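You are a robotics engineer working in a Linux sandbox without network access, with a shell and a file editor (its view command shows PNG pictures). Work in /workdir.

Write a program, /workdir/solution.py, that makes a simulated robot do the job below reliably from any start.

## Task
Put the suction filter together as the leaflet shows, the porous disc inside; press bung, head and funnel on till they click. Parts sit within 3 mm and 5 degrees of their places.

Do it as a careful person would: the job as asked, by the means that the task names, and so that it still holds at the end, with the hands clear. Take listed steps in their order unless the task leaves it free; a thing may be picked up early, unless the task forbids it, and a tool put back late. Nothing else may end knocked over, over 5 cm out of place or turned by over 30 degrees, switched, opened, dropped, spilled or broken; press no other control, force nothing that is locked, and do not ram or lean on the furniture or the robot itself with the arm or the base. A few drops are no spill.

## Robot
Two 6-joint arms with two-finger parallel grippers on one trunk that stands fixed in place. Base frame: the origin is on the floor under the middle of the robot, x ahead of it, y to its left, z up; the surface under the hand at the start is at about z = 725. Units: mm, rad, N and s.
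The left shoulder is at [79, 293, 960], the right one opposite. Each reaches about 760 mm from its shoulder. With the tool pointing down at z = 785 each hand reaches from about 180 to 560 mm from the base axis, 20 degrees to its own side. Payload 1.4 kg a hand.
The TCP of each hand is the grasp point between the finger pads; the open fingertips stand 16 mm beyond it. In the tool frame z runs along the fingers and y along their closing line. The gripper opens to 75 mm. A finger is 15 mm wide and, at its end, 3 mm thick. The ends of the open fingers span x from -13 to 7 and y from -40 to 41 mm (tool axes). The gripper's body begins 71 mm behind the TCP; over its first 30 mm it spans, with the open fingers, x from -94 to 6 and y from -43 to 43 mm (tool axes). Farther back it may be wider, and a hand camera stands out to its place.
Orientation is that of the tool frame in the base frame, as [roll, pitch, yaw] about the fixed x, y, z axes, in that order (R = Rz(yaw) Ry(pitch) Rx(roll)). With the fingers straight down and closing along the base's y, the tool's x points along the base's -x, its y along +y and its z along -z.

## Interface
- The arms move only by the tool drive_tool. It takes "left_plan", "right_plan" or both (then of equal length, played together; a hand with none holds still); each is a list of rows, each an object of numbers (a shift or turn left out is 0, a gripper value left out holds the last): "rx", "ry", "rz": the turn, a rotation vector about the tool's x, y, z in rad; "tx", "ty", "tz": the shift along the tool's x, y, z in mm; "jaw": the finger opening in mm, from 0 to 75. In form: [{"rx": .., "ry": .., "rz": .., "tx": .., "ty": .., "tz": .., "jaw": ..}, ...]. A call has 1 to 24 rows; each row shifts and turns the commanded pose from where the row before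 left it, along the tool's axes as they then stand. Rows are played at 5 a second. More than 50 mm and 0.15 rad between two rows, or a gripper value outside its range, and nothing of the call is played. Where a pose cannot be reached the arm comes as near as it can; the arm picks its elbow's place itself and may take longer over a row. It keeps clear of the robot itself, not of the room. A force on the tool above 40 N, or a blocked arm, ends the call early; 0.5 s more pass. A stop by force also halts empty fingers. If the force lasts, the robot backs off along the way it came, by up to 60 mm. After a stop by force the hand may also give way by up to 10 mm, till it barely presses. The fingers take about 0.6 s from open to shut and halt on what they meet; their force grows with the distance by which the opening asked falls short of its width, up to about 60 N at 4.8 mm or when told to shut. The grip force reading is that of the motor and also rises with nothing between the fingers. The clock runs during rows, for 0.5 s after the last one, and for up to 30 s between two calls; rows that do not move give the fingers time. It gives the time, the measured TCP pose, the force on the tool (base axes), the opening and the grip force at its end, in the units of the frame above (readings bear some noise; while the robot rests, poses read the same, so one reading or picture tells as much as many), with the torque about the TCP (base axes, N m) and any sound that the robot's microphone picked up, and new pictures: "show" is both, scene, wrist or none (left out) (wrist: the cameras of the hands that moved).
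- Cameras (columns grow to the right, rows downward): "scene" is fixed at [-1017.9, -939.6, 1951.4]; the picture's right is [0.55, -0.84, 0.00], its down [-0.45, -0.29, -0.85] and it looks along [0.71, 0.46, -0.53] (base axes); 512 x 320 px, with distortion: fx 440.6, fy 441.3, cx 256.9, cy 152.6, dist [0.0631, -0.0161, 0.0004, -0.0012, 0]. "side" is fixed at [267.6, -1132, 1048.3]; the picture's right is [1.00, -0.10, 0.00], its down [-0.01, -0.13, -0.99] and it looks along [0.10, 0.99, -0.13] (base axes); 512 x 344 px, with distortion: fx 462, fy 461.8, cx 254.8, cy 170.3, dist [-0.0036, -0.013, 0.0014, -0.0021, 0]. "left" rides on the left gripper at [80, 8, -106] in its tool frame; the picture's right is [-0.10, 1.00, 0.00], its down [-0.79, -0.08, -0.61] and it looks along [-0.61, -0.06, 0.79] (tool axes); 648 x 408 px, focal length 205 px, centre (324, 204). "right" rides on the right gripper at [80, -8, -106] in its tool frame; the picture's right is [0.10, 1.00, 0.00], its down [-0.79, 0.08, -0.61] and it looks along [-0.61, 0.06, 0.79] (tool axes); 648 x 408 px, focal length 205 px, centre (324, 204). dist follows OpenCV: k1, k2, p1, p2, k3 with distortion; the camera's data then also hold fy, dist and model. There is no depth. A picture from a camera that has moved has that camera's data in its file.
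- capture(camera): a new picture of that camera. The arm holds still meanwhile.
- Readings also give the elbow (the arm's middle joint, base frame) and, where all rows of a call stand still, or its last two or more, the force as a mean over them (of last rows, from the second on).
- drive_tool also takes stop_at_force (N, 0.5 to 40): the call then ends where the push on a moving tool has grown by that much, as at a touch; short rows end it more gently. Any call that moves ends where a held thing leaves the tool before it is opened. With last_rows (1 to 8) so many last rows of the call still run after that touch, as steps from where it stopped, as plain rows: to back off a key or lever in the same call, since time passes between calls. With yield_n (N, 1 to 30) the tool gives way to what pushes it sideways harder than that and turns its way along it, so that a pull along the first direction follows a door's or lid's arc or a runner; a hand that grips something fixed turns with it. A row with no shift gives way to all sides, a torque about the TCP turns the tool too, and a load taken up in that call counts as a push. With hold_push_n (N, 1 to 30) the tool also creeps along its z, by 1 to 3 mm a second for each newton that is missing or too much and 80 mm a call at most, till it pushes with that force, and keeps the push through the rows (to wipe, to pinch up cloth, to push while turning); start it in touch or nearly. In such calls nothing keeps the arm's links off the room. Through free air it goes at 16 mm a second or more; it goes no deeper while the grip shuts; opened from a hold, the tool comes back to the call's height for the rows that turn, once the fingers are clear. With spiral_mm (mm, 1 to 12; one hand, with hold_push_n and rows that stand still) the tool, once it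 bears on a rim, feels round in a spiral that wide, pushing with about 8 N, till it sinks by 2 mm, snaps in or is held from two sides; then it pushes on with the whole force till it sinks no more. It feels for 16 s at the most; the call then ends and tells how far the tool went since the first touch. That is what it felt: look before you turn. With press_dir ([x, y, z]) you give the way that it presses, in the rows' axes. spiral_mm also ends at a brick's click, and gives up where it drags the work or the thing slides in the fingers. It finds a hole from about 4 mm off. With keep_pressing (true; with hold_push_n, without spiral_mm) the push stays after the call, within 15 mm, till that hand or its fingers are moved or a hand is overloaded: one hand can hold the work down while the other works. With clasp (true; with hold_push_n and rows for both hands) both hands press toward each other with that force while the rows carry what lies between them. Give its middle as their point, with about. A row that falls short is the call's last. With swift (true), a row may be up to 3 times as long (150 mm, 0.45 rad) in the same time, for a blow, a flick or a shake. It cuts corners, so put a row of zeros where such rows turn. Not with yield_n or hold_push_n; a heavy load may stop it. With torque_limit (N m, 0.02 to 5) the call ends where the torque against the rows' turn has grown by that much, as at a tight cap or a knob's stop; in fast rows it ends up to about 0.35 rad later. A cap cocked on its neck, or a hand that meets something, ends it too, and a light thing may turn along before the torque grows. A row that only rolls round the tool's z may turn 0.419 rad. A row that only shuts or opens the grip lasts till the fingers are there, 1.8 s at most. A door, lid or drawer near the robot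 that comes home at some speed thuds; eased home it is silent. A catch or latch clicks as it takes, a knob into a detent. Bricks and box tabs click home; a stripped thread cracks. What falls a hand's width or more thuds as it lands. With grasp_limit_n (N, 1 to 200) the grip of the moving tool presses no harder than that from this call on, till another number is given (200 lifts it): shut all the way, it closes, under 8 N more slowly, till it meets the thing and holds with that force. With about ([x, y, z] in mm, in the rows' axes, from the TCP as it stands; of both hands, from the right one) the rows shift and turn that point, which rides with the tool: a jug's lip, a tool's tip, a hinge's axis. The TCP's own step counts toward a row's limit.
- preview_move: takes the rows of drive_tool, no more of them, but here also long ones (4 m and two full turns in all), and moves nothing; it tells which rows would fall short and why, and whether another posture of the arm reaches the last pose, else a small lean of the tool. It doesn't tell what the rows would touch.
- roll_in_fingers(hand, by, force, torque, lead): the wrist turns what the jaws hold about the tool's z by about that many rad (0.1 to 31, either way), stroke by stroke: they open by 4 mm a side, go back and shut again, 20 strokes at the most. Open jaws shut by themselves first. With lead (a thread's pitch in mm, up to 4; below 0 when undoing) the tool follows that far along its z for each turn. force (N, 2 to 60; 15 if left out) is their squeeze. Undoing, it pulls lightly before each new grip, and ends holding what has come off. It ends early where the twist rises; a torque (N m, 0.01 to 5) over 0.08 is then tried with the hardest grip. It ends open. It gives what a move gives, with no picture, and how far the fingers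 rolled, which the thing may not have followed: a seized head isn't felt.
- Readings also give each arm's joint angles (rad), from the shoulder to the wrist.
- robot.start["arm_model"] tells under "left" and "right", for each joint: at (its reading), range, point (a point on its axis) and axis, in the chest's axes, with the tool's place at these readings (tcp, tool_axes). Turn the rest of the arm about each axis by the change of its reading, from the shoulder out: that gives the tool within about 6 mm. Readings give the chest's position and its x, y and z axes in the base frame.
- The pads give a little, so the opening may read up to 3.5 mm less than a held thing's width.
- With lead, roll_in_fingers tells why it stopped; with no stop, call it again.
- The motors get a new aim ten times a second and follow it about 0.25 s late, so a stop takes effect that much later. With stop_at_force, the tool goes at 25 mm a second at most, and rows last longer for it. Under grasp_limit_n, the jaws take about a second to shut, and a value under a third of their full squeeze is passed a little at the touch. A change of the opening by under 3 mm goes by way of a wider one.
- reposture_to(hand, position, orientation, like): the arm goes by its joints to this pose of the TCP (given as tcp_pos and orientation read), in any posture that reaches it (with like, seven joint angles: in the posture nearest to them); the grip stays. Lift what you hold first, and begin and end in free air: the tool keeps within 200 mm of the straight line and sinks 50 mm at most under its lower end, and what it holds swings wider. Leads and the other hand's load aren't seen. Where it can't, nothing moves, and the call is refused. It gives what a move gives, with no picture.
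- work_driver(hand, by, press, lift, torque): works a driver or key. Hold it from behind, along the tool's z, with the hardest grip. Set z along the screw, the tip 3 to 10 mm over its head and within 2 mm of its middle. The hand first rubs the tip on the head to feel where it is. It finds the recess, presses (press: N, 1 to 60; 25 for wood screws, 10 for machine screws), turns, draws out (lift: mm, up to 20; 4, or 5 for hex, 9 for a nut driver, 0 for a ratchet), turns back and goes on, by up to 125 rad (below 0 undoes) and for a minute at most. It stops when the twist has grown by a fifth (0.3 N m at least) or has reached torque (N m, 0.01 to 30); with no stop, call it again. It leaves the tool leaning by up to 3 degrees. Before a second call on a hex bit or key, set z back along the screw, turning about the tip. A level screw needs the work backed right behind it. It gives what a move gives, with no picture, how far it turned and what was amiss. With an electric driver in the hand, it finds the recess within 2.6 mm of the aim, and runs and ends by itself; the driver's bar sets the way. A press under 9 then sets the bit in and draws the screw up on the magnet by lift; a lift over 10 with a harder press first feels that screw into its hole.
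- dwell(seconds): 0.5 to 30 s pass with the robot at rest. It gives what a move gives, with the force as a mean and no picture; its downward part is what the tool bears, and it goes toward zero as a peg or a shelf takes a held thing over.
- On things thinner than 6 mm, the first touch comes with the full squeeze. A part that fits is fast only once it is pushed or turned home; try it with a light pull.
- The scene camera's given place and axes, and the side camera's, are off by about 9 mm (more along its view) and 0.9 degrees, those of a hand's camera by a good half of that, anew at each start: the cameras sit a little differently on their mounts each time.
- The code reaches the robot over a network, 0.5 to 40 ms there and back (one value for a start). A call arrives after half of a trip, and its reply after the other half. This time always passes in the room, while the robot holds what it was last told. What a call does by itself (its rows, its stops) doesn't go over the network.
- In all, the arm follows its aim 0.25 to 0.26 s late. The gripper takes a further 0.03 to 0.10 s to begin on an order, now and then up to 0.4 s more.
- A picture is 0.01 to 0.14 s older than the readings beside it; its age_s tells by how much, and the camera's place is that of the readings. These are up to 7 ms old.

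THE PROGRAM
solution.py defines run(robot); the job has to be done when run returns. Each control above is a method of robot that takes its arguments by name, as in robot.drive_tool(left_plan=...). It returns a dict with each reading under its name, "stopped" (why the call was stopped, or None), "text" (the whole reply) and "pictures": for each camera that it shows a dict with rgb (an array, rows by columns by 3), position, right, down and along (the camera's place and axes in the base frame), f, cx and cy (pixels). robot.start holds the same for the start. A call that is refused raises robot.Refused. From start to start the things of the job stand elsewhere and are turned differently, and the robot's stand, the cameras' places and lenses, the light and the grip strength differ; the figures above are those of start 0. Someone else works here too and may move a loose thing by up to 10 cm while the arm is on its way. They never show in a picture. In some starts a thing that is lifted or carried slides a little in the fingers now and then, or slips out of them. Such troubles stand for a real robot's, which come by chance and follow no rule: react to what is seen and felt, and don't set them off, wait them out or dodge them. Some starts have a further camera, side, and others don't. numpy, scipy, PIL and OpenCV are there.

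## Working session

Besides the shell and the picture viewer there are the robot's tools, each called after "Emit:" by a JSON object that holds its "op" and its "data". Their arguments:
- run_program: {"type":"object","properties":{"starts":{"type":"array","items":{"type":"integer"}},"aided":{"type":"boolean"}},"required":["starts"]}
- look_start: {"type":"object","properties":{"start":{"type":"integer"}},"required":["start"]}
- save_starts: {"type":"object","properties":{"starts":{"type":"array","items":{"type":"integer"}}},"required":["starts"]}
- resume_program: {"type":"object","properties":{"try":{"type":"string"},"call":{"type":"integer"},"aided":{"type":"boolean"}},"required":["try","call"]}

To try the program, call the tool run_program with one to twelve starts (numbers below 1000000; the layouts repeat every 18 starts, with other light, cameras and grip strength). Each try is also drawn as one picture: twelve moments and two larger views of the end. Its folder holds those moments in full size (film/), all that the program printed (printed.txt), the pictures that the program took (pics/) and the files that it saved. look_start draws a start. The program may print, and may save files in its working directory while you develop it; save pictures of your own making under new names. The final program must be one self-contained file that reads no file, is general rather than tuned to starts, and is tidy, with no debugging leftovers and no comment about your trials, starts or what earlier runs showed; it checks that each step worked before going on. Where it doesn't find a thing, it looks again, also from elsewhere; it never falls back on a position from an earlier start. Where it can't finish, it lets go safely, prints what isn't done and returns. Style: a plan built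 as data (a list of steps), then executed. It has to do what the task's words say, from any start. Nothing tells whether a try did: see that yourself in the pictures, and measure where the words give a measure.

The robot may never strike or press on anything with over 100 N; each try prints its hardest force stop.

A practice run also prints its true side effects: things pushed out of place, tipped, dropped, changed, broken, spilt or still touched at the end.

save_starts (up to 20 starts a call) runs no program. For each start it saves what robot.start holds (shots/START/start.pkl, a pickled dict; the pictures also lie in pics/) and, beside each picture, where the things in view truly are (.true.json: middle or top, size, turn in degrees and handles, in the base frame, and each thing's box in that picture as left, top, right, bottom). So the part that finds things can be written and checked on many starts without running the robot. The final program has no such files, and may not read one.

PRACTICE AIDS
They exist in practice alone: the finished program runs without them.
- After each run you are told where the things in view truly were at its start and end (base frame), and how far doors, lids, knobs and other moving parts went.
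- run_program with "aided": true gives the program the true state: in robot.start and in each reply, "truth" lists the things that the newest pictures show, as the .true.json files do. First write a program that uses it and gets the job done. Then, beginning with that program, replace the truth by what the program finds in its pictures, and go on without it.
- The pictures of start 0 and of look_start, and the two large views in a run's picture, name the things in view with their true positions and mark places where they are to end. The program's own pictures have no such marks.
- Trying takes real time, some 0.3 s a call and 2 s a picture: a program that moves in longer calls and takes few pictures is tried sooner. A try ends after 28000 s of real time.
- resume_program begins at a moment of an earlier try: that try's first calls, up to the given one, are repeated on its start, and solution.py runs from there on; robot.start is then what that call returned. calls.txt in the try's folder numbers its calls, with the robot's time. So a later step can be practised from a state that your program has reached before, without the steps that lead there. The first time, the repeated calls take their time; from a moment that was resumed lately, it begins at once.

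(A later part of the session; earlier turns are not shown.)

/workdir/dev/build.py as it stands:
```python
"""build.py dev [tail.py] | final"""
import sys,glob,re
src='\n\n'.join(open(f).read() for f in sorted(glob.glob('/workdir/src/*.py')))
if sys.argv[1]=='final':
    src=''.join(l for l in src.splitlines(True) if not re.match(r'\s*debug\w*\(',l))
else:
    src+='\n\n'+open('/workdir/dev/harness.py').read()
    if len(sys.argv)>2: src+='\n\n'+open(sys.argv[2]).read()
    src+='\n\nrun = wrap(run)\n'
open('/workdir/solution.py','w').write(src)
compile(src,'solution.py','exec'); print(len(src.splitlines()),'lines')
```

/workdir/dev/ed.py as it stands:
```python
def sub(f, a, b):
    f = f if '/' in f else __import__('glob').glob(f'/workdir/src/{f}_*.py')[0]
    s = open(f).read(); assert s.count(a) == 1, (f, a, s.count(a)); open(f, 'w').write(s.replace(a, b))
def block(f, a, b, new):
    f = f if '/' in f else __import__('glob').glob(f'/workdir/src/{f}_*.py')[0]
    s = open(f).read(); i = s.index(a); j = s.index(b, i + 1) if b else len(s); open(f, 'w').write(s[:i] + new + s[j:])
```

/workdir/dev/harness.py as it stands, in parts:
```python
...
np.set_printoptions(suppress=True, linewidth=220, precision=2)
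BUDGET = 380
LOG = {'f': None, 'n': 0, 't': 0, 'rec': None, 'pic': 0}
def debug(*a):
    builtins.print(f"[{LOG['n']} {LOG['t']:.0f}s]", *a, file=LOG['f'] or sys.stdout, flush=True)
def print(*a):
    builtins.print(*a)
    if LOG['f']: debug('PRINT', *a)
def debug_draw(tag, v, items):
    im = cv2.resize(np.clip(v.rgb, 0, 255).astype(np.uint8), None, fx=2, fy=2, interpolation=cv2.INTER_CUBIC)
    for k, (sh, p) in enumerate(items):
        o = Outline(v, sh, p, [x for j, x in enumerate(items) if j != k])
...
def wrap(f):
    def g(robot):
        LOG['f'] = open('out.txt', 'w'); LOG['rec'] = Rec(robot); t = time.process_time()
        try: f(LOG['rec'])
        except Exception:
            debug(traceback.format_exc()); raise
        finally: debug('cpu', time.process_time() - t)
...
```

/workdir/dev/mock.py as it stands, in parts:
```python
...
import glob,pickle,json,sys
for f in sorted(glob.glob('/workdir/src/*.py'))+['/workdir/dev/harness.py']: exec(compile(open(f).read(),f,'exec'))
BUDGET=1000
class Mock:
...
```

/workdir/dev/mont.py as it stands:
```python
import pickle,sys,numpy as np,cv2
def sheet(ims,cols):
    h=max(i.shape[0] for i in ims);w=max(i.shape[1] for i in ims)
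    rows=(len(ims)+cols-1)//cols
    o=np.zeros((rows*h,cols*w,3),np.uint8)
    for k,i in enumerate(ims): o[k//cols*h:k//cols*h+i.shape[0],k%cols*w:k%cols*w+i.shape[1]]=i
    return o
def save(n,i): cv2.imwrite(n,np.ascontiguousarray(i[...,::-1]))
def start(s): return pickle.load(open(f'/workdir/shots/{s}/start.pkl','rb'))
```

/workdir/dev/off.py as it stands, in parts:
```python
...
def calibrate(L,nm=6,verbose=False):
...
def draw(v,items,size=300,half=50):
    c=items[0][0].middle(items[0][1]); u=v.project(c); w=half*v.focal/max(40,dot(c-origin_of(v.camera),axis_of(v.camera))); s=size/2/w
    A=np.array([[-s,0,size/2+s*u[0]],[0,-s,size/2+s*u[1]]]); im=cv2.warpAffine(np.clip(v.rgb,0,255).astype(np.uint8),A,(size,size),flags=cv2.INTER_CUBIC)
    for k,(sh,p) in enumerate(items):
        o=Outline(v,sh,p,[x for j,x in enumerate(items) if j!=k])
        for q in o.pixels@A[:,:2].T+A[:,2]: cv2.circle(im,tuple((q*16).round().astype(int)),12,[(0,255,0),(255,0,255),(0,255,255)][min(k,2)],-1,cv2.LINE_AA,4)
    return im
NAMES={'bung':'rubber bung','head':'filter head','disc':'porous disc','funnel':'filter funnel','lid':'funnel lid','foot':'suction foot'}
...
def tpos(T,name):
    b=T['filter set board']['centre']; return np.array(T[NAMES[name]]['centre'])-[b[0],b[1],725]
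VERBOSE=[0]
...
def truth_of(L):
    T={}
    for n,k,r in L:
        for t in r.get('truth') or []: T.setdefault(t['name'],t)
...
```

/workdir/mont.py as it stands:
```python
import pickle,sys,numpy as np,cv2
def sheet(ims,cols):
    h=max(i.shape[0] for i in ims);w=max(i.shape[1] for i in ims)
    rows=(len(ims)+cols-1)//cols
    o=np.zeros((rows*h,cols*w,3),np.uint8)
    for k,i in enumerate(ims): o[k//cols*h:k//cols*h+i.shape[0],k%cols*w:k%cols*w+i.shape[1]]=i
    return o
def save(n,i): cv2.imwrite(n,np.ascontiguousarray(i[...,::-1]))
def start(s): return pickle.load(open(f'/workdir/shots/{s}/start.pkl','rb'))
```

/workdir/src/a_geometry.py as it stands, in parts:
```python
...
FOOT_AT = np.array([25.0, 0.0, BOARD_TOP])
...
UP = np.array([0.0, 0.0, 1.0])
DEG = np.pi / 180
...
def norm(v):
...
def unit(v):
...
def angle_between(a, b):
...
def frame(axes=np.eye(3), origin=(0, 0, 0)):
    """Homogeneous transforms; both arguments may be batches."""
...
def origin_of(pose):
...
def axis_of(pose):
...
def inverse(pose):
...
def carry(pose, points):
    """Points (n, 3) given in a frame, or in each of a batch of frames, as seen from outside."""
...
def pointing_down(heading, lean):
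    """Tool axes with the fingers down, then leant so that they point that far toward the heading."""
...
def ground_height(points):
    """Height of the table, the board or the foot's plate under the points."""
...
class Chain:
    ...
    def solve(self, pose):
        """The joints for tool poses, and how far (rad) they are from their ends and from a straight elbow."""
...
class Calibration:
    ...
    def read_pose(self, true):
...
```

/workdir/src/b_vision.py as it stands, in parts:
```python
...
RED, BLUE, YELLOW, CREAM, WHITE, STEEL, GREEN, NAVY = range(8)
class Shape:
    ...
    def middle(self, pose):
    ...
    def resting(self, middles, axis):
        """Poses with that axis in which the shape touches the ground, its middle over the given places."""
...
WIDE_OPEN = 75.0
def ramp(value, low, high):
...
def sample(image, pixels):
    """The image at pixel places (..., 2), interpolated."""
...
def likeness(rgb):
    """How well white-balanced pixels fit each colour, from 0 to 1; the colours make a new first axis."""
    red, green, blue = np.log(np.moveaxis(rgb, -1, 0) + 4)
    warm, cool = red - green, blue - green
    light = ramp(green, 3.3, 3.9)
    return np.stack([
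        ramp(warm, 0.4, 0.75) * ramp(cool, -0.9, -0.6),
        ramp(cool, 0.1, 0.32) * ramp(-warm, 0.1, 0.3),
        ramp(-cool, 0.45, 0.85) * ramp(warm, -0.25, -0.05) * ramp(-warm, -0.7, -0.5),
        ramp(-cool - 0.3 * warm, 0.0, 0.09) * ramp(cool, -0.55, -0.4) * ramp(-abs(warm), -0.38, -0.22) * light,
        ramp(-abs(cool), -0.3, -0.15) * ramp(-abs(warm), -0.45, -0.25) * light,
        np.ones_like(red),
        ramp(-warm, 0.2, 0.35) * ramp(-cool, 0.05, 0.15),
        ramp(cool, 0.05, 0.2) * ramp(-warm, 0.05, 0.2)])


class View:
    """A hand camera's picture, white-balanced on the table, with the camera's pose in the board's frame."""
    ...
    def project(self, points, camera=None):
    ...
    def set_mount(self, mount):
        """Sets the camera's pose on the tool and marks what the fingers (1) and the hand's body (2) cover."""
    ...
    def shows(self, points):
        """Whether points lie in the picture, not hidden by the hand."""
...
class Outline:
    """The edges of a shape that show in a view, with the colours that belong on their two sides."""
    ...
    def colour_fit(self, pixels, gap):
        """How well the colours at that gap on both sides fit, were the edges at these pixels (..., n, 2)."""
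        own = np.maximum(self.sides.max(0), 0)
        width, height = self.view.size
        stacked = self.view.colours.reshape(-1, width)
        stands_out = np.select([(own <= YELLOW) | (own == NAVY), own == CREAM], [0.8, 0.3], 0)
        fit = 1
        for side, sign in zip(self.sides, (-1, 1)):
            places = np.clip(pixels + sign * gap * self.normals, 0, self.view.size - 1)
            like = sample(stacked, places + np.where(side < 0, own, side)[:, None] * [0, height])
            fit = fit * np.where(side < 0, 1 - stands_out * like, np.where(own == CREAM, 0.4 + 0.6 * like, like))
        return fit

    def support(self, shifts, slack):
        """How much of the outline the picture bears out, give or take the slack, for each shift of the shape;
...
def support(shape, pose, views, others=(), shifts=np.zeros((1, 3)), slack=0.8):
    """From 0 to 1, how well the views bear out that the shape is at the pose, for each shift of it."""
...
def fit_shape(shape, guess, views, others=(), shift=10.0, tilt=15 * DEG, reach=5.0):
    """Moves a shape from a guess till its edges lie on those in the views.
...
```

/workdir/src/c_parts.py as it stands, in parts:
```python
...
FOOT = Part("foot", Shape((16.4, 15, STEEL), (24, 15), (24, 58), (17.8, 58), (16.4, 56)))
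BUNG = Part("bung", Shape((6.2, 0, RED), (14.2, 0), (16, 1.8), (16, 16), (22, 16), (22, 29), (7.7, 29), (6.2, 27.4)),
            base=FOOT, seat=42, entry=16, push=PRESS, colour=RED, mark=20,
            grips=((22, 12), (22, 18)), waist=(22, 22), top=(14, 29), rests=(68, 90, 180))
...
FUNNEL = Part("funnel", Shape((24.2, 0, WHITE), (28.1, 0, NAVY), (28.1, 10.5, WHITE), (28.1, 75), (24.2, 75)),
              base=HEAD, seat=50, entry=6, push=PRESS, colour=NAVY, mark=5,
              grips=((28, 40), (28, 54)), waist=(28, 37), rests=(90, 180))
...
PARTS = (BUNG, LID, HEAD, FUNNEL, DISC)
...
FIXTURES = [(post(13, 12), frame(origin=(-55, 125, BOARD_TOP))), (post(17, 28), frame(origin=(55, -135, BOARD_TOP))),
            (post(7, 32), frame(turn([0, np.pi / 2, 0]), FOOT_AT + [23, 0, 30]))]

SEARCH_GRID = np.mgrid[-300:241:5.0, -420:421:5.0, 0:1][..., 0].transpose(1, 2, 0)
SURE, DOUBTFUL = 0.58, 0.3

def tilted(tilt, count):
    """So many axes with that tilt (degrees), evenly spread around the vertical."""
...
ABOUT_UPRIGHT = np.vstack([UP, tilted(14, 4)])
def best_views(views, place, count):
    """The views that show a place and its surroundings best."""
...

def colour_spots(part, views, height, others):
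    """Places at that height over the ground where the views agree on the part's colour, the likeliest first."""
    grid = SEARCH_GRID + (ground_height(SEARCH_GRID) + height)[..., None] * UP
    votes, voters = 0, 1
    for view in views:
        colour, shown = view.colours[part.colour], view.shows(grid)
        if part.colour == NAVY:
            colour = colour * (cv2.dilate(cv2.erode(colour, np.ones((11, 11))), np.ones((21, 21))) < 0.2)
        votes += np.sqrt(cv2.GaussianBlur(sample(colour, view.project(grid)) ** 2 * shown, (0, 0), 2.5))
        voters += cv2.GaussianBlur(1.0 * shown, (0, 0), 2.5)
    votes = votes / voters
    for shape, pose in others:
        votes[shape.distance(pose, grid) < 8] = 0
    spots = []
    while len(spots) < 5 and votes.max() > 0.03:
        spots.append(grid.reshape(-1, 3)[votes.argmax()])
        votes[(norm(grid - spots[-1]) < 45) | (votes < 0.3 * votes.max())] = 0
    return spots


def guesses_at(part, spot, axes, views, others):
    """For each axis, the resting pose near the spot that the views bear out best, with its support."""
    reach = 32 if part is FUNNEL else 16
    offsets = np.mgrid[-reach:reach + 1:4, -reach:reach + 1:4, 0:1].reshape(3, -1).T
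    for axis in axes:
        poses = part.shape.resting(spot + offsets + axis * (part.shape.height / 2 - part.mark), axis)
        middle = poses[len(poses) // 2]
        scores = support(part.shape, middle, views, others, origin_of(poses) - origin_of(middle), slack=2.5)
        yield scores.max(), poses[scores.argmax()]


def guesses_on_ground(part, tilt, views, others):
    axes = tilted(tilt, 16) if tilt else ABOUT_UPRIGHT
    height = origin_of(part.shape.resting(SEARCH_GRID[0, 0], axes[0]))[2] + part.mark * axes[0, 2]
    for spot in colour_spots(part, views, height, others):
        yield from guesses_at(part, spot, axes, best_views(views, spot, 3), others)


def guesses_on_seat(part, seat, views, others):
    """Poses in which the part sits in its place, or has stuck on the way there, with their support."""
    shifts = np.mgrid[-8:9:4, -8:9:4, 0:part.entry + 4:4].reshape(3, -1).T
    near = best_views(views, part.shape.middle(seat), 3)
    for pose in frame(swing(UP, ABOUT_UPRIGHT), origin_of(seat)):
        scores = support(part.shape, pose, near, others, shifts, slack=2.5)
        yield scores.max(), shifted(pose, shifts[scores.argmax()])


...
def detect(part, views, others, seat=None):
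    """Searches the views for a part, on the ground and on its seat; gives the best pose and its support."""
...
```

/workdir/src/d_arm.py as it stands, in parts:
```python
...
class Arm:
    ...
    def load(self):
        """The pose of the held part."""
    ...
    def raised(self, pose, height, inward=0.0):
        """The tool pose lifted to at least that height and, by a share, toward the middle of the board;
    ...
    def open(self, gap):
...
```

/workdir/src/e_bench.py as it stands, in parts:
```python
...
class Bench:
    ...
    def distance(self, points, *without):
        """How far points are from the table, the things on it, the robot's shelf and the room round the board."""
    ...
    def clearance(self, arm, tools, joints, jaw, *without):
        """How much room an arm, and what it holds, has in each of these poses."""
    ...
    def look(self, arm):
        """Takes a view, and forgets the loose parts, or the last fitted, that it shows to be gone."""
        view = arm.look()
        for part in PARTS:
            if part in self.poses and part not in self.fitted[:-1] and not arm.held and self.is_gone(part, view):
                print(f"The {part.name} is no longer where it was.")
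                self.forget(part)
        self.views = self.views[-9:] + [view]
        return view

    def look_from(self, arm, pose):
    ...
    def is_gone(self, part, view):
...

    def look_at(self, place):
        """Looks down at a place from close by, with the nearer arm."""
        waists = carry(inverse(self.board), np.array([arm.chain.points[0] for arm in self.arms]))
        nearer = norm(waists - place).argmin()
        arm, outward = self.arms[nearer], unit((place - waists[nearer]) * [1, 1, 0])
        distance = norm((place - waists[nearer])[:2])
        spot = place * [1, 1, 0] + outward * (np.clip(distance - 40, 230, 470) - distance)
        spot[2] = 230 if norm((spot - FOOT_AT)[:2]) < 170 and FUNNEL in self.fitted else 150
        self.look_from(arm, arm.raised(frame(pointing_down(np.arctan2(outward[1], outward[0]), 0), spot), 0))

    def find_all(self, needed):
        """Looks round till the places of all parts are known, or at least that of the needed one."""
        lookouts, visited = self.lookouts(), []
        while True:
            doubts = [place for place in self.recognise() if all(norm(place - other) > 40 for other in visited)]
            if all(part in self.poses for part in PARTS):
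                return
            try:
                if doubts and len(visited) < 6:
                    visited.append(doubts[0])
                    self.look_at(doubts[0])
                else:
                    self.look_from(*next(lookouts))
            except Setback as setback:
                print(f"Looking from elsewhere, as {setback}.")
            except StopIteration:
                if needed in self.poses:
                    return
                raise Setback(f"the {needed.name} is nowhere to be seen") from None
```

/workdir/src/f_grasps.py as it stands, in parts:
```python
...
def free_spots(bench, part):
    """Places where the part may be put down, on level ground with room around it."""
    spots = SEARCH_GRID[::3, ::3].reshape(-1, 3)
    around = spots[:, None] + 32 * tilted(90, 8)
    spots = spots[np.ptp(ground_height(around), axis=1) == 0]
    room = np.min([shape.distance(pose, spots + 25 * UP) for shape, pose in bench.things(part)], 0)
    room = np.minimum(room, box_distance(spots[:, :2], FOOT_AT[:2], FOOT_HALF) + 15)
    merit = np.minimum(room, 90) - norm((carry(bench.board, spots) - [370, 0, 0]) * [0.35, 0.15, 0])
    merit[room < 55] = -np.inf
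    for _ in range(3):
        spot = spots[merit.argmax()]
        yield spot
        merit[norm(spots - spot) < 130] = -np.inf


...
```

View /workdir/runs/019_start5/film.png

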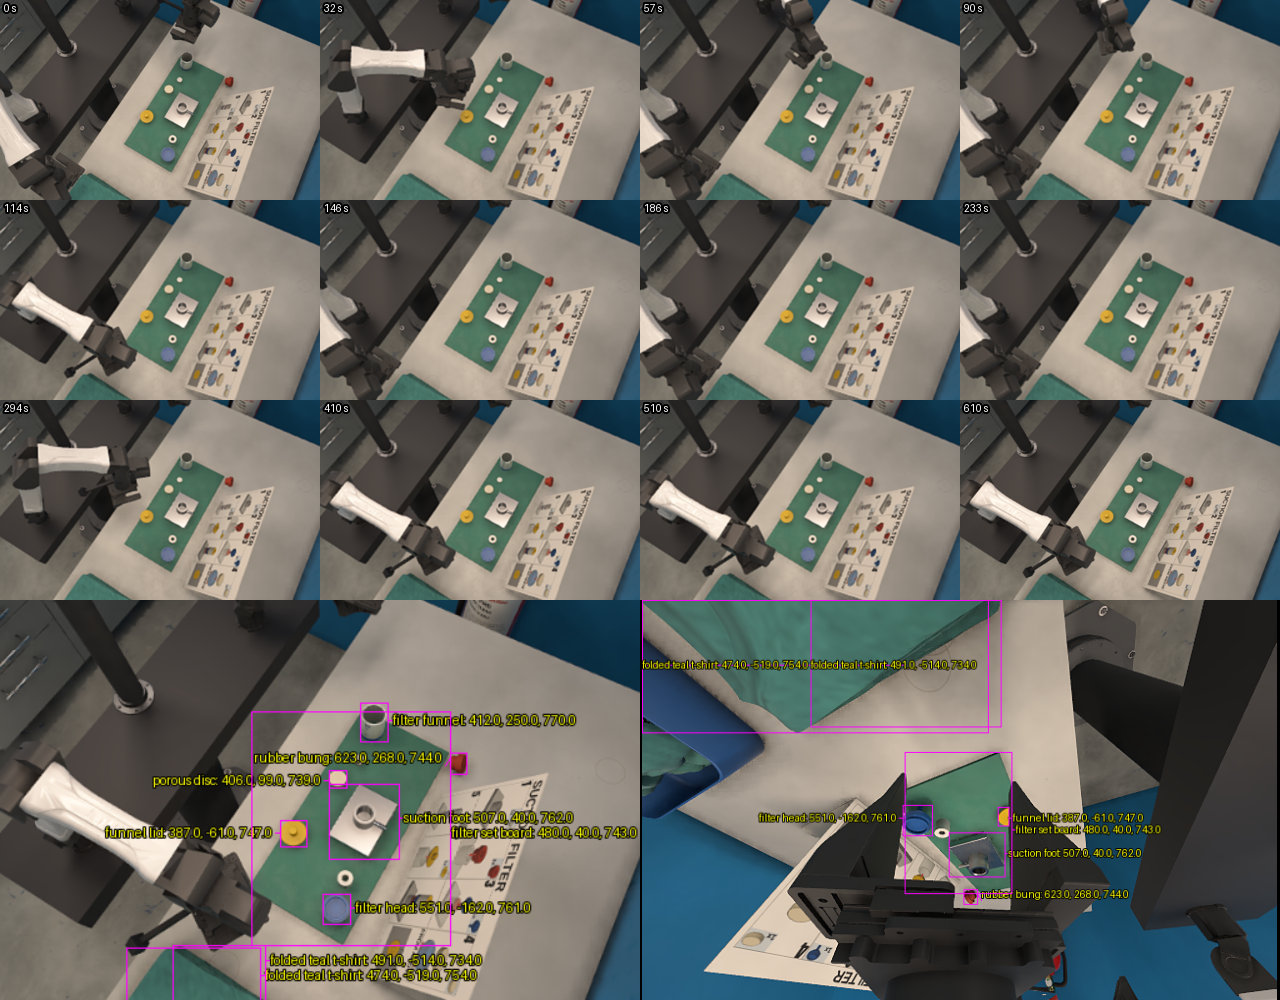

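```bash
cd /workdir/dev && grep 'detected bung' ../runs/019_start5/out.txt | head -20 | tr '\n' ' '; cat > det5.py <<'E'
from off import *
L=load('../runs/'+sys.argv[1],int(sys.argv[2])); V,C,board=calibrate(L,3); T=truth_of(L); print(T['rubber bung'])
views=sorted(V['left']+V['right'],key=lambda v:v.i); pickle.dump([(v.i,v.h) for v in views],open('/tmp/x.pkl','wb'))
others=FIXTURES+[(FOOT.shape,FOOT.place)]
VERBOSE[0]=1
pose,score=detect(BUNG,views,others); print(score,axis_of(pose),BUNG.shape.middle(pose))
near=best_views(views,BUNG.shape.middle(pose),4)
print([(v.i,v.h,support(BUNG.shape,pose,[v],others).round(2),norm(origin_of(v.camera)-origin_of(pose)).round()) for v in near])
cv2.imwrite('../v/a.png',np.hstack([draw(v,[(BUNG.shape,pose)],400,45) for v in near])[...,::-1])
E
python det5.py 019_start5 30
```

```text
[12 23s] detected bung 0.42 [17 39s] detected bung 0.41 [20 44s] detected bung 0.41 [25 50s] detected bung 0.41 [30 58s] detected bung 0.41 [35 66s] detected bung 0.43 [40 75s] detected bung 0.41 [45 83s] detected bung 0.42 [50 91s] detected bung 0.43 [55 99s] detected bung 0.43 [60 108s] detected bung 0.43 [65 115s] detected bung 0.45 [70 123s] detected bung 0.46 [75 130s] detected bung 0.45 [75 130s] detected bung 0.45 [80 138s] detected bung 0.41 [83 143s] detected bung 0.43 [88 149s] detected bung 0.4 [93 157s] detected bung 0.44 [98 165s] detected bung 0.41 {'name': 'rubber bung', 'centre': [623.0, 268.0, 744.0], 'size': [44.0, 42.0, 29.0], 'yaw': -80.0, 'tilt': 68, 'foot_top_z': [719.0, 769.0]}
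   bung 0.41 [150.99 227.35  14.53] [0.33 0.21 0.92] 0.41
   bung 0.4 [150.92 229.14  13.24] [-0.17 -0.02  0.99] 0.27
   bung 0.39 [150.91 227.24  14.67] [0.33 0.22 0.92] 0.41
   bung 0.46 [149.97 230.94  18.5 ] [ 0.08 -0.89  0.45] 0.36
   bung 0.45 [144.79 227.68  18.5 ] [0.89 0.17 0.43] 0.34
   bung 0.43 [148.46 230.73  16.57] [ 0.31 -0.83  0.47] 0.34
   bung 0.47 [148.87 230.5   20.45] [-0.54 -0.84  0.02] 0.35
   bung 0.44 [148.88 224.43  20.98] [-0.    1.    0.08] 0.35
   bung 0.43 [145.22 227.9   21.58] [ 0.96  0.11 -0.27] 0.37
   bung 0.39 [158.02 228.29  15.  ] [-0.16  0.07 -0.99] 0.39
   bung 0.03 [172.91 253.21  15.59] [ 0.08  0.05 -1.  ] 0.06
0.4127343670068494 [0.33 0.22 0.92] [150.91 227.24  14.67]
[(17, 'left', array([0.36]), np.float64(297.0)), (0, 'left', array([0.39]), np.float64(486.0)), (30, 'left', array([0.46]), np.float64(490.0)), (20, 'left', array([0.44]), np.float64(492.0))]
```

View /workdir/v/a.png

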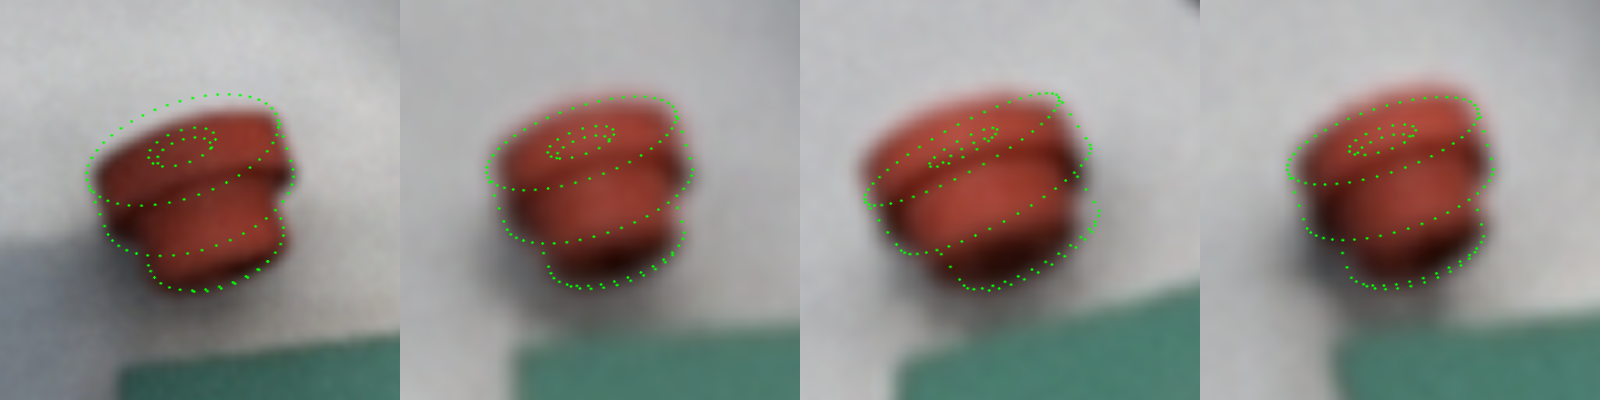

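```bash
cd /workdir/dev && cat > det5b.py <<'E'
from off import *
L=load('../runs/019_start5',60); V,C,board=calibrate(L,3); T=truth_of(L)
views=sorted(V['left']+V['right'],key=lambda v:v.i)
others=FIXTURES+[(FOOT.shape,FOOT.place)]
pose=BUNG.shape.resting(np.array([143.,228,0]),unit(np.array([0.91,0.17,0.375])))
near=best_views(views,BUNG.shape.middle(pose),4)
print(support(BUNG.shape,pose,near,others))
pose=fit_shape(BUNG.shape,pose,near,others,shift=(10,10,2)); print(axis_of(pose),BUNG.shape.middle(pose),support(BUNG.shape,pose,near,others))
ims=[];ims2=[]
for v in near:
    o=Outline(v,BUNG.shape,pose,others); gap=1.5
    low,high=(sample(v.rgb,o.pixels+s*gap*o.normals) for s in (-1,1)); con=ramp(norm(high-low)/(norm(high+low)/2+60),.02,.14); cf=o.colour_fit(o.pixels,gap)
    print(v.i,norm(origin_of(v.camera)-origin_of(pose)).round(),'inner',o.inner.sum(),con[o.inner].mean().round(2),cf[o.inner].mean().round(2),'outer',(~o.inner).sum(),con[~o.inner].mean().round(2),cf[~o.inner].mean().round(2))
    ims.append(draw(v,[(BUNG.shape,pose)],400,45))
    w=copy(v); w.rgb=np.dstack([v.colours[RED]*255]*3); ims2.append(draw(w,[(BUNG.shape,pose)],400,45))
cv2.imwrite('../v/a.png',np.vstack([np.hstack(ims),np.hstack(ims2)])[...,::-1])
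E
python det5b.py
```

```text
[0.31]
[0.89 0.17 0.43] [144.7  227.77  18.52] [0.34]
17 279.0 inner 67 0.78 0.67 outer 75 0.98 0.38
0 467.0 inner 64 0.83 0.55 outer 83 1.0 0.27
20 474.0 inner 64 0.85 0.59 outer 83 1.0 0.24
30 473.0 inner 72 0.96 0.63 outer 76 1.0 0.21
```

View /workdir/v/a.png

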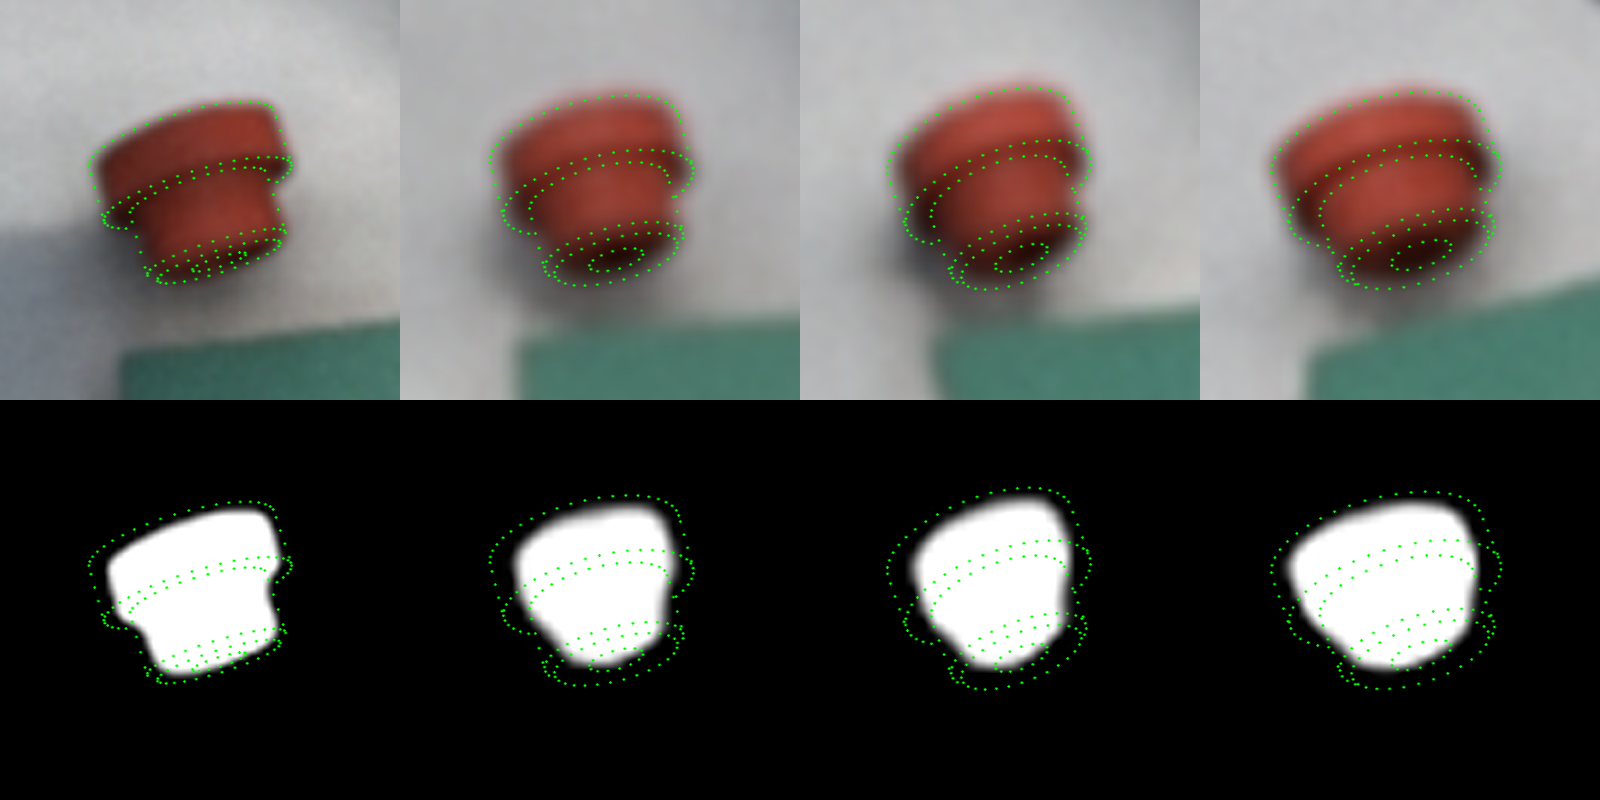

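```bash
cd /workdir/dev && ls -t | head -40 | tr '\n' ' '; ls -la /tmp/*.pkl /workdir/dev/*.pkl /workdir/dev/cache 2>/dev/null | head -30; du -sh /workdir/runs; df -h /workdir | tail -1; for r in ../runs/008*; do echo -n "$r $(wc -l < $r/calls.txt) "; done
```

```text
det5b.py det5.py mock.py x_wrist.py pl.py stiff.py harness.py ed.py hist.py t12.py tr.py trk.py base.py t11.py txt.py sh.py t10.py t9.py t8.py t7.py off.py x_survey.py build.py prelude.py t6.py t5.py prof.py t4.py t3.py d4.pkl t2.py t1.py fing.py show1.py cal3.py cal2.py cal1.py vis0.py reach.py mont.py -rw-r--r-- 1 agent agent     42612 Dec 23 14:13 /tmp/bench_004_start11.pkl
-rw-r--r-- 1 agent agent     41888 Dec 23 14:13 /tmp/bench_004_start13.pkl
-rw-r--r-- 1 agent agent     41888 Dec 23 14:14 /tmp/bench_004_start14.pkl
-rw-r--r-- 1 agent agent     42612 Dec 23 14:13 /tmp/bench_004_start3.pkl
-rw-r--r-- 1 agent agent     20168 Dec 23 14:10 /tmp/bench_008_start0.pkl
-rw-r--r-- 1 agent agent     20168 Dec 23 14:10 /tmp/bench_008_start1.pkl
-rw-r--r-- 1 agent agent     19444 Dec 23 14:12 /tmp/bench_008_start10.pkl
-rw-r--r-- 1 agent agent     19444 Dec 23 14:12 /tmp/bench_008_start12.pkl
-rw-r--r-- 1 agent agent     20168 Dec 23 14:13 /tmp/bench_008_start15.pkl
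-rw-r--r-- 1 agent agent     19444 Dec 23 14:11 /tmp/bench_008_start2.pkl
-rw-r--r-- 1 agent agent     20168 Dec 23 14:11 /tmp/bench_008_start4.pkl
-rw-r--r-- 1 agent agent     20168 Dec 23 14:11 /tmp/bench_008_start5.pkl
-rw-r--r-- 1 agent agent     20168 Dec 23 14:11 /tmp/bench_008_start6.pkl
-rw-r--r-- 1 agent agent     19444 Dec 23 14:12 /tmp/bench_008_start7.pkl
-rw-r--r-- 1 agent agent     20168 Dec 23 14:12 /tmp/bench_008_start8.pkl
-rw-r--r-- 1 agent agent     20168 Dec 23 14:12 /tmp/bench_008_start9.pkl
-rw-r--r-- 1 agent agent        87 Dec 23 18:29 /tmp/x.pkl
-rw-r--r-- 1 agent agent 171764272 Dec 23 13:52 /workdir/dev/d4.pkl
2.0G	/workdir/runs
/dev/vda        252G  4.1G   78G   6% /
../runs/008_start0 26 ../runs/008_start1 26 ../runs/008_start10 24 ../runs/008_start12 24 ../runs/008_start15 26 ../runs/008_start2 24 ../runs/008_start4 26 ../runs/008_start5 26 ../runs/008_start6 26 ../runs/008_start7 24 ../runs/008_start8 26 ../runs/008_start9 26 
```

```bash
cd /workdir/dev && cat > detb.py <<'E'
"""detection benchmark on the survey views of recorded runs"""
from off import *
RUNS=['008_start%d'%n for n in (0,1,2,4,5,6,7,8,9,10,12,15)]+['004_start11','004_start14','004_start3','017_start13','017_start16','019_start5']
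def views_of(run):
    f=f'/tmp/dv_{run}.pkl'
    if not os.path.exists(f):
        L=load('../runs/'+run,12); V,C,board=calibrate(L,3); T=truth_of(load('../runs/'+run,26 if run<'01' else 12))
        vs=V['left'][:3]+V['right'][:3]
        pickle.dump(([dict(pic=dict(f=v.focal,cx=v.centre[0]+.5,cy=v.centre[1]+.5,rgb=v.raw),read=v.read,jaw=v.jaw,side=v.side,mount=v.mount,camera=v.camera) for v in vs],T),open(f,'wb'))
    D,T=pickle.load(open(f,'rb')); vs=[]
    for d in D:
        w=View(d['pic'],d['read'],d['jaw'],d['side']); w.set_mount(d['mount']); w.camera=d['camera']; vs.append(w)
    return vs,T
if __name__=='__main__':
  k=int(sys.argv[1])
  for run in RUNS[k::2]:
    vs,T=views_of(run); others=FIXTURES+[(FOOT.shape,FOOT.place)]; s=run[4:].ljust(8)
    for p in PARTS:
        pose,sc=detect(p,vs,others)
        if pose is None or NAMES[p.name] not in T: s+=' | %s -- %.2f'%(p.name[0],sc); continue
        e=norm(p.shape.middle(pose)-tpos(T,p.name)); dt=angle_between(axis_of(pose),UP)/DEG-T[NAMES[p.name]].get('tilt',0)
        s+=' | %s %.2f %3.0f %3.0f%s'%(p.name[0],sc,e,dt,'!' if e>5 or abs(dt)>10 else ' ')
        if sc>SURE: others.append((p.shape,pose))
    print(s,flush=True)
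E
time (python detb.py 0 > /tmp/o0 & python detb.py 1 > /tmp/o1; wait); cat /tmp/o0 /tmp/o1
```

```text
start0   | b 0.74   2   1  | l 0.86   0   3  | h 0.75   1   0  | f 0.89   1  -0  | d 0.73   1   1 
start2   | b 0.81   2   1  | l 0.57   1   1  | h 0.82   1   1  | f 0.96   1   0  | d 0.83   0   1 
start5   | b 0.42   1  -5  | l 0.83   1   0  | h 0.65  11   1! | f 0.87   2   0  | d 0.81   0   3 
start7   | b 0.62   7 -45! | l 0.79   0   1  | h 0.80   1   1  | f 0.87   1  -1  | d 0.84   1   2 
start9   | b 0.77   1   1  | l 0.83   1   0  | h 0.79   2   2  | f 0.83   2   0  | d 0.76   1   1 
start12  | b 0.73   2   1  | l 0.70   1   3  | h 0.63   1   1  | f 0.69   2   5  | d 0.72   1   1 
start11  | b 0.82   1  -0  | l 0.90   0   1  | h 0.85   1   0  | f 0.96   2   0  | d 0.77   2  -0 
start3   | b 0.79   1   1  | l 0.85   0   2  | h 0.74   1   1  | f 0.44 176  87! | d 0.77   0   1 
start16  | b 0.83   2   1  | l 0.85   1   1  | h 0.74   2   2  | f 0.88   1   0  | d 0.75   1  -1 
start1   | b 0.85   2   1  | l 0.89   1   1  | h 0.85   1   0  | f 0.94   1   3  | d 0.80   1   1 
start4   | b 0.81   1   0  | l 0.84   0   1  | h 0.89   1   0  | f 0.83   1   0  | d 0.82   1   1 
start6   | b 0.77   1   1  | l 0.84   1   1  | h 0.85   1   0  | f 0.48 212  17! | d 0.89   1   1 
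start8   | b 0.79   1  -1  | l 0.86   0   2  | h 0.67   1   0  | f 0.71   1   0  | d 0.80   1  -1 
start10  | b 0.79   1   1  | l 0.90   1   1  | h 0.73   1   1  | f 0.81   1   0  | d 0.75   2   0 
start15  | b 0.85   1   1  | l 0.86   0   1  | h 0.78   1   0  | f 0.93   0  -0  | d 0.82   0   1 
start14  | b 0.84   1   0  | l 0.90   1   1  | h 0.86   1   1  | f 0.88   1   0  | d 0.76   1   1 
start13  | b 0.69   1   1  | l 0.85   2   1  | h 0.80   2   1  | f 0.86   2   0  | d 0.76   1  -0 
start5   | b 0.43   5  -4! | l 0.84   1   1  | h 0.70   1   0  | f 0.88   2   0  | d 0.82   2   2 
real	1m3.515s
user	2m2.534s
sys	0m1.487s
```

```bash
cd /workdir && PYTHONPATH=dev python - <<'E'
from ed import *
sub('b','''            places = np.clip(pixels + sign * gap * self.normals, 0, self.view.size - 1)
''','''            depth = gap + 0.8 * ((side >= 0) & ~self.inner)[:, None]
            places = np.clip(pixels + sign * depth * self.normals, 0, self.view.size - 1)
''')
sub('b','ramp(warm, 0.4, 0.75) * ramp(cool, -0.9, -0.6)','ramp(warm, 0.27, 0.6) * ramp(cool, -0.6, -0.35)')
E
cd dev; (python detb.py 0 > /tmp/o0 & python detb.py 1 > /tmp/o1; wait); cat /tmp/o0 /tmp/o1
```

```text
start0   | b 0.91   2   1  | l 0.91   1   3  | h 0.86   1   0  | f 0.89   1  -0  | d 0.73   1   1 
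start2   | b 0.93   2   1  | l 0.65   1   1  | h 0.87   1   1  | f 0.96   1   0  | d 0.85   0   1 
start5   | b 0.79   2  -5  | l 0.88   1   0  | h 0.81  11   1! | f 0.84   2   0  | d 0.80   0   3 
start7   | b 0.89   5  -3  | l 0.87   0   1  | h 0.89   1   1  | f 0.87   1  -0  | d 0.83   1   2 
start9   | b 0.93   1   0  | l 0.91   1   0  | h 0.84   2   2  | f 0.81   2   0  | d 0.78   1   1 
start12  | b 0.90   2   1  | l 0.86   1   3  | h 0.77   1   1  | f 0.67   2   0  | d 0.74   1   1 
start11  | b 0.87   1  -0  | l 0.94   0   1  | h 0.89   1   0  | f 0.94   2   0  | d 0.78   2  -0 
start3   | b 0.90   1   1  | l 0.91   0   2  | h 0.82   1   1  | f 0.43 176  87! | d 0.80   0   1 
start16  | b 0.84   2   1  | l 0.94   1   1  | h 0.84   1   1  | f 0.86   1   0  | d 0.76   1  -1 
start1   | b 0.91   2   1  | l 0.92   1   1  | h 0.90   1   0  | f 0.92   1   2  | d 0.83   1   1 
start4   | b 0.91   1   0  | l 0.91   0   1  | h 0.92   1   0  | f 0.81   1   0  | d 0.83   1   1 
start6   | b 0.92   2   1  | l 0.88   1   1  | h 0.87   1   0  | f 0.63 205  85! | d 0.88   1   1 
start8   | b 0.88   1  -1  | l 0.91   1   2  | h 0.79   1   0  | f 0.72   1   0  | d 0.81   1  -1 
start10  | b 0.90   1   1  | l 0.93   1   1  | h 0.84   1   0  | f 0.80   1   1  | d 0.76   2   0 
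start15  | b 0.93   1   1  | l 0.91   0   1  | h 0.85   1   0  | f 0.92   0  -0  | d 0.84   1   1 
start14  | b 0.93   1   0  | l 0.93   1   1  | h 0.88   1   1  | f 0.88   1   0  | d 0.77   1   1 
start13  | b 0.84   1   1  | l 0.91   2   1  | h 0.86   2   1  | f 0.85   2   0  | d 0.77   1  -0 
start5   | b 0.77   2  -6  | l 0.89   1   1  | h 0.81   1   1  | f 0.86   2   0  | d 0.80   2   2 
```

```bash
cd /workdir/dev && cat > det6.py <<'E'
from detb import *
rowsI=[]
for run in ('008_start6','004_start3'):
    vs,T=views_of(run); others=FIXTURES+[(FOOT.shape,FOOT.place)]
    for p in PARTS[:3]: others.append((p.shape,detect(p,vs,others)[0]))
    pose,sc=detect(FUNNEL,vs,others); t=tpos(T,'funnel'); print(T['filter funnel'],t,T['filter set board']['centre'],FUNNEL.shape.middle(pose),axis_of(pose),sc)
    tp=frame(origin=t-37.5*UP); print(support(FUNNEL.shape,tp,best_views(vs,t,4),others), colour_spots(FUNNEL,vs,5,others))
    ims=[draw(v,[(FUNNEL.shape,pose)],250,70) for v in best_views(vs,FUNNEL.shape.middle(pose),3)]+[draw(v,[(FUNNEL.shape,tp)],250,70) for v in best_views(vs,t,3)]
    ims+= [ims[0]*0]*(6-len(ims)); rowsI.append(np.hstack(ims))
cv2.imwrite('../v/a.png',np.vstack(rowsI)[...,::-1])
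E
python det6.py
```

```text
{'name': 'filter funnel', 'centre': [314.0, 87.0, 762.0], 'size': [56.0, 56.0, 75.0], 'yaw': 153.0, 'tilt': 0, 'foot_top_z': [725.0, 800.0]} [-166.  147.   37.] [480.0, -60.0, 743.0] [ 4.79 34.2  50.35] [-0.69 -0.72  0.09] 0.632141661731902
[0.8] [array([25., 35., 27.])]
{'name': 'filter funnel', 'centre': [226.0, -75.0, 762.0], 'size': [56.0, 56.0, 75.0], 'yaw': 8.0, 'tilt': 0, 'foot_top_z': [725.0, 800.0]} [-154.  -15.   37.] [380.0, -60.0, 743.0] [12.28 42.73 42.66] [-1.    0.03  0.05] 0.4312826111706048
[0.77] [array([50., 20., 27.]), array([ 5., 25., 27.]), array([70., 65., 27.]), array([ 45., -25.,  27.])]
```

View /workdir/v/a.png

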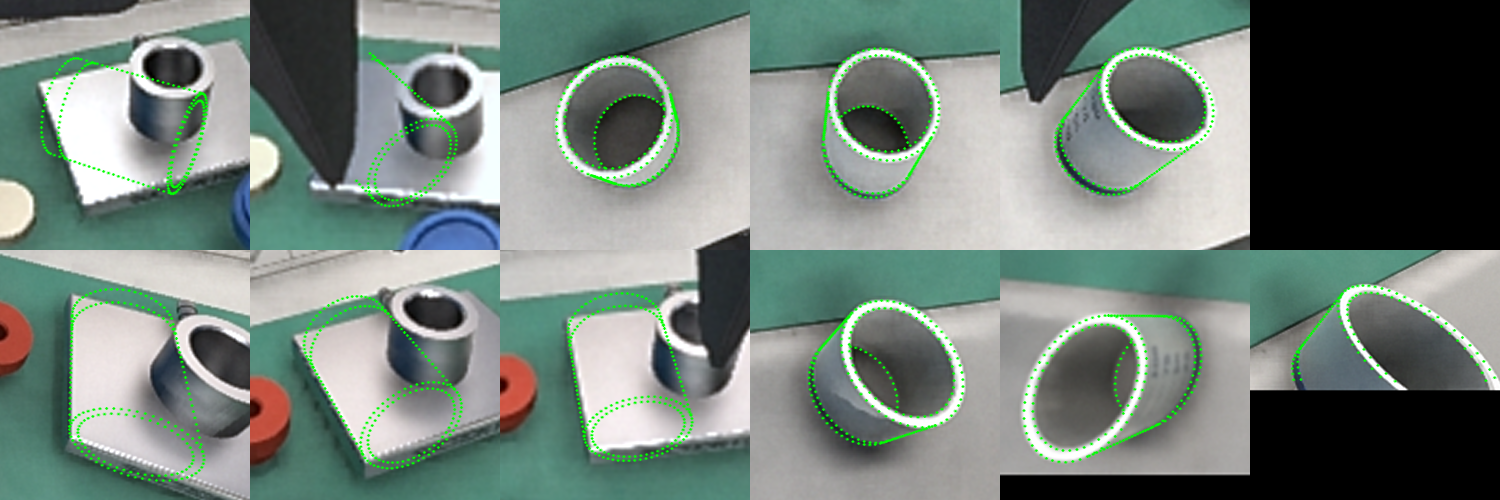

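```bash
cd /workdir && PYTHONPATH=dev python - <<'E'
from ed import *
block('c','def colour_spots(','def guesses_at(','''def likeliest_spots(votes, grid, others, count):
    for shape, pose in others:
        votes[shape.distance(pose, grid) < 8] = 0
    spots = []
    while len(spots) < count and votes.max() > 0.03:
        spots.append(grid.reshape(-1, 3)[votes.argmax()])
        votes[(norm(grid - spots[-1]) < 45) | (votes < 0.3 * votes.max())] = 0
    return spots


def colour_spots(part, views, height, others):
    """Places at that height over the ground where the views agree on the part's colour."""
    grid, votes, voters = GROUND + height * UP, 0, 1
    for view in views:
        colour, shown = view.colours[part.colour], view.shows(grid)
        if part.colour == NAVY:
            colour = colour * (cv2.dilate(cv2.erode(colour, np.ones((11, 11))), np.ones((21, 21))) < 0.2)
        votes += np.sqrt(cv2.GaussianBlur(sample(colour, view.project(grid)) ** 2 * shown, (0, 0), 2.5))
        voters += cv2.GaussianBlur(1.0 * shown, (0, 0), 2.5)
    return likeliest_spots(votes / voters, grid, others, 5)


def rim_spots(part, views, others):
    """Places where the views agree on the thin bright ring that the top of a standing tube shows."""
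    grid, votes, voters = GROUND + part.shape.height * UP, 0, 1
    ring = ramp(abs(GRID_STEP * np.hypot(*np.mgrid[-7:8, -7:8]) - part.shape.radius + 2), GRID_STEP, 0)
    for view in views:
        lines = ramp(cv2.morphologyEx(view.rgb.min(2), cv2.MORPH_TOPHAT, np.ones((9, 9))), 15, 45)
        shown = view.shows(grid)
        votes += cv2.filter2D(1.0 * sample(cv2.dilate(lines, None), view.project(grid)) * shown, -1, ring / ring.sum())
        voters += cv2.filter2D(1.0 * shown, -1, ring / ring.sum())
    return likeliest_spots(votes / voters, grid, others, 2)


''')
block('c','def guesses_on_ground(','def guesses_on_seat(','''def guesses_on_ground(part, tilt, views, others):
    """Poses in which the part rests with about that tilt, clear of the foot, with their support."""
    axes = tilted(tilt, 16) if tilt else ABOUT_UPRIGHT
    height = origin_of(part.shape.resting(GROUND[0, 0], axes[0]))[2] + part.mark * axes[0, 2]
    spots = colour_spots(part, views, height, others)
    if part is FUNNEL and tilt != 90:
        spots += rim_spots(part, views, others)
    for spot in spots:
        for score, pose in guesses_at(part, spot, axes, best_views(views, spot, 3), others):
            if part.shape.distance(pose, FOOT_AT + FOOT.shape.rims).min() > -4:
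                yield score, pose


''')
sub('c','''SEARCH_GRID = np.mgrid[-300:241:5.0, -420:421:5.0, 0:1][..., 0].transpose(1, 2, 0)
''','''GRID_STEP = 5.0
GROUND = np.mgrid[-300:241:GRID_STEP, -420:421:GRID_STEP, 0:1][..., 0].transpose(1, 2, 0)
GROUND[..., 2] = ground_height(GROUND)
''')
sub('c','SURE, DOUBTFUL = 0.58, 0.3','SURE, DOUBTFUL = 0.62, 0.35')
sub('f','SEARCH_GRID[::3, ::3]','GROUND[::3, ::3]')
E
grep -n SEARCH_GRID src/*.py dev/mock.py; cd dev; (python detb.py 0 > /tmp/o0 & python detb.py 1 > /tmp/o1; wait); cat /tmp/o0 /tmp/o1 | grep '!\|rror'; cat ../runs/01[79]*/out.txt | grep -o 'refit [0-9.]* [a-z]*\|held [01]\.[0-9]*' | sort | awk '{k=$1" "$3; a[k]=a[k]" "$2} END{for(k in a) print k,a[k]}' | cut -c1-200
```

```text
start5   | b 0.79   2  -5  | l 0.88   1   0  | h 0.81  11   1! | f 0.84   2   0  | d 0.80   0   3 
refit head  0.58 0.61 0.63 0.65 0.72 0.73 0.75 0.79 0.85
refit funnel  0.84 0.85 0.87 0.92 0.92 0.93 0.94 0.94 0.94
refit bung  0.73 0.74 0.77 0.77 0.81 0.83 0.85 0.86 0.88 0.88
held   0.51 0.59 0.6 0.6 0.6 0.61 0.62 0.62 0.62 0.62 0.63 0.63 0.63 0.64 0.64 0.64 0.64 0.65 0.66 0.66 0.67 0.67 0.68 0.68 0.68 0.69 0.69 0.69 0.69 0.7 0.7 0.7 0.71 0.71 0.71 0.72 0.72 0.72 0.72 0.73
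refit disc  0.68 0.69 0.70 0.70 0.72 0.73 0.75 0.78 0.78
refit lid  0.55 0.71 0.77 0.79 0.83 0.86 0.87 0.88 0.88
```

```bash
cd /workdir && PYTHONPATH=dev python - <<'E'
from ed import *
sub('e','''        for part in PARTS:
            if part in self.poses and part not in self.fitted[:-1] and not arm.held and self.is_gone(part, view):
''','''        covered = self.fitted[:-1] if all(part in self.poses for part in PARTS) else self.fitted
        for part in PARTS:
            if part in self.poses and part not in covered and not arm.held and self.is_gone(part, view):
''')
block('e','    def look_at(','    def find_all(','''    def look_at(self, place):
        """Looks down at a place with the nearer arm, from as close by as there is room."""
        waists = carry(inverse(self.board), np.array([arm.chain.points[0] for arm in self.arms])) * [1, 1, 0]
        nearer = norm(waists - place).argmin()
        arm, outward = self.arms[nearer], place * [1, 1, 0] - waists[nearer]
        axes = pointing_down(np.arctan2(outward[1], outward[0]), 0)
        for short, height in ((50, 110), (90, 140), (130, 170), (60, 240)):
            reach = np.clip(norm(outward) - short, 230, 560)
            pose = arm.raised(frame(axes, waists[nearer] + reach * unit(outward)), height)
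            if self.clearance(arm, pose, arm.chain.solve(arm.calibration.read_pose(pose))[0], WIDE_OPEN) > 15:
                break
        self.look_from(arm, pose)

''')
sub('/workdir/dev/harness.py',"""    if LOG['f']: debug('PRINT', *a)
""","""    if LOG['f']: debug('PRINT', *a)
    LOG['bad'] = LOG.get('bad', 0) + str(a[0]).startswith('Could not')
    if LOG['bad'] > SETBACKS: raise RuntimeError('setbacks')
""")
sub('/workdir/dev/harness.py',"BUDGET = 380\n","BUDGET = 450\nSETBACKS = 5\n")
sub('/workdir/dev/harness.py',"""        except Exception:
            debug(traceback.format_exc()); raise""","""        except Exception as e:
            debug(traceback.format_exc()); builtins.print('ABORT', repr(e))""")
sub('/workdir/dev/harness.py',"t = time.process_time()\n","t = time.process_time(); LOG['bad'] = 0\n")
sub('/workdir/dev/mock.py',"BUDGET=1000","BUDGET=1000; SETBACKS=12")
E
python dev/build.py dev; cat > dev/sum.sh <<'E'
#!/bin/bash
# compact log of a run
grep 'STEP\|move \|pushed\|placed\|TEXT\|STOPPED\|PRINT\|tight\|rebased\|Error\|cpu' /workdir/runs/$1/out.txt | sed -e 's/  */ /g' -e 's/ [0-9]*s\]/]/' -e 's/ grasp [0-9]*//' -e 's/ direct.*//' -e 's/ eased .*\] / /' -e 's/TEXT heard: //' | cut -c1-${2:-140}
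E
chmod +x dev/sum.sh; (python dev/mock.py 'range(0,9)' 0.25 0.25 > /tmp/mo0 2>&1 &) ; (python dev/mock.py 'range(9,18)' 0.25 0.25 > /tmp/mo1 2>&1 &) ; sleep 5
```

```text
1733 lines
```

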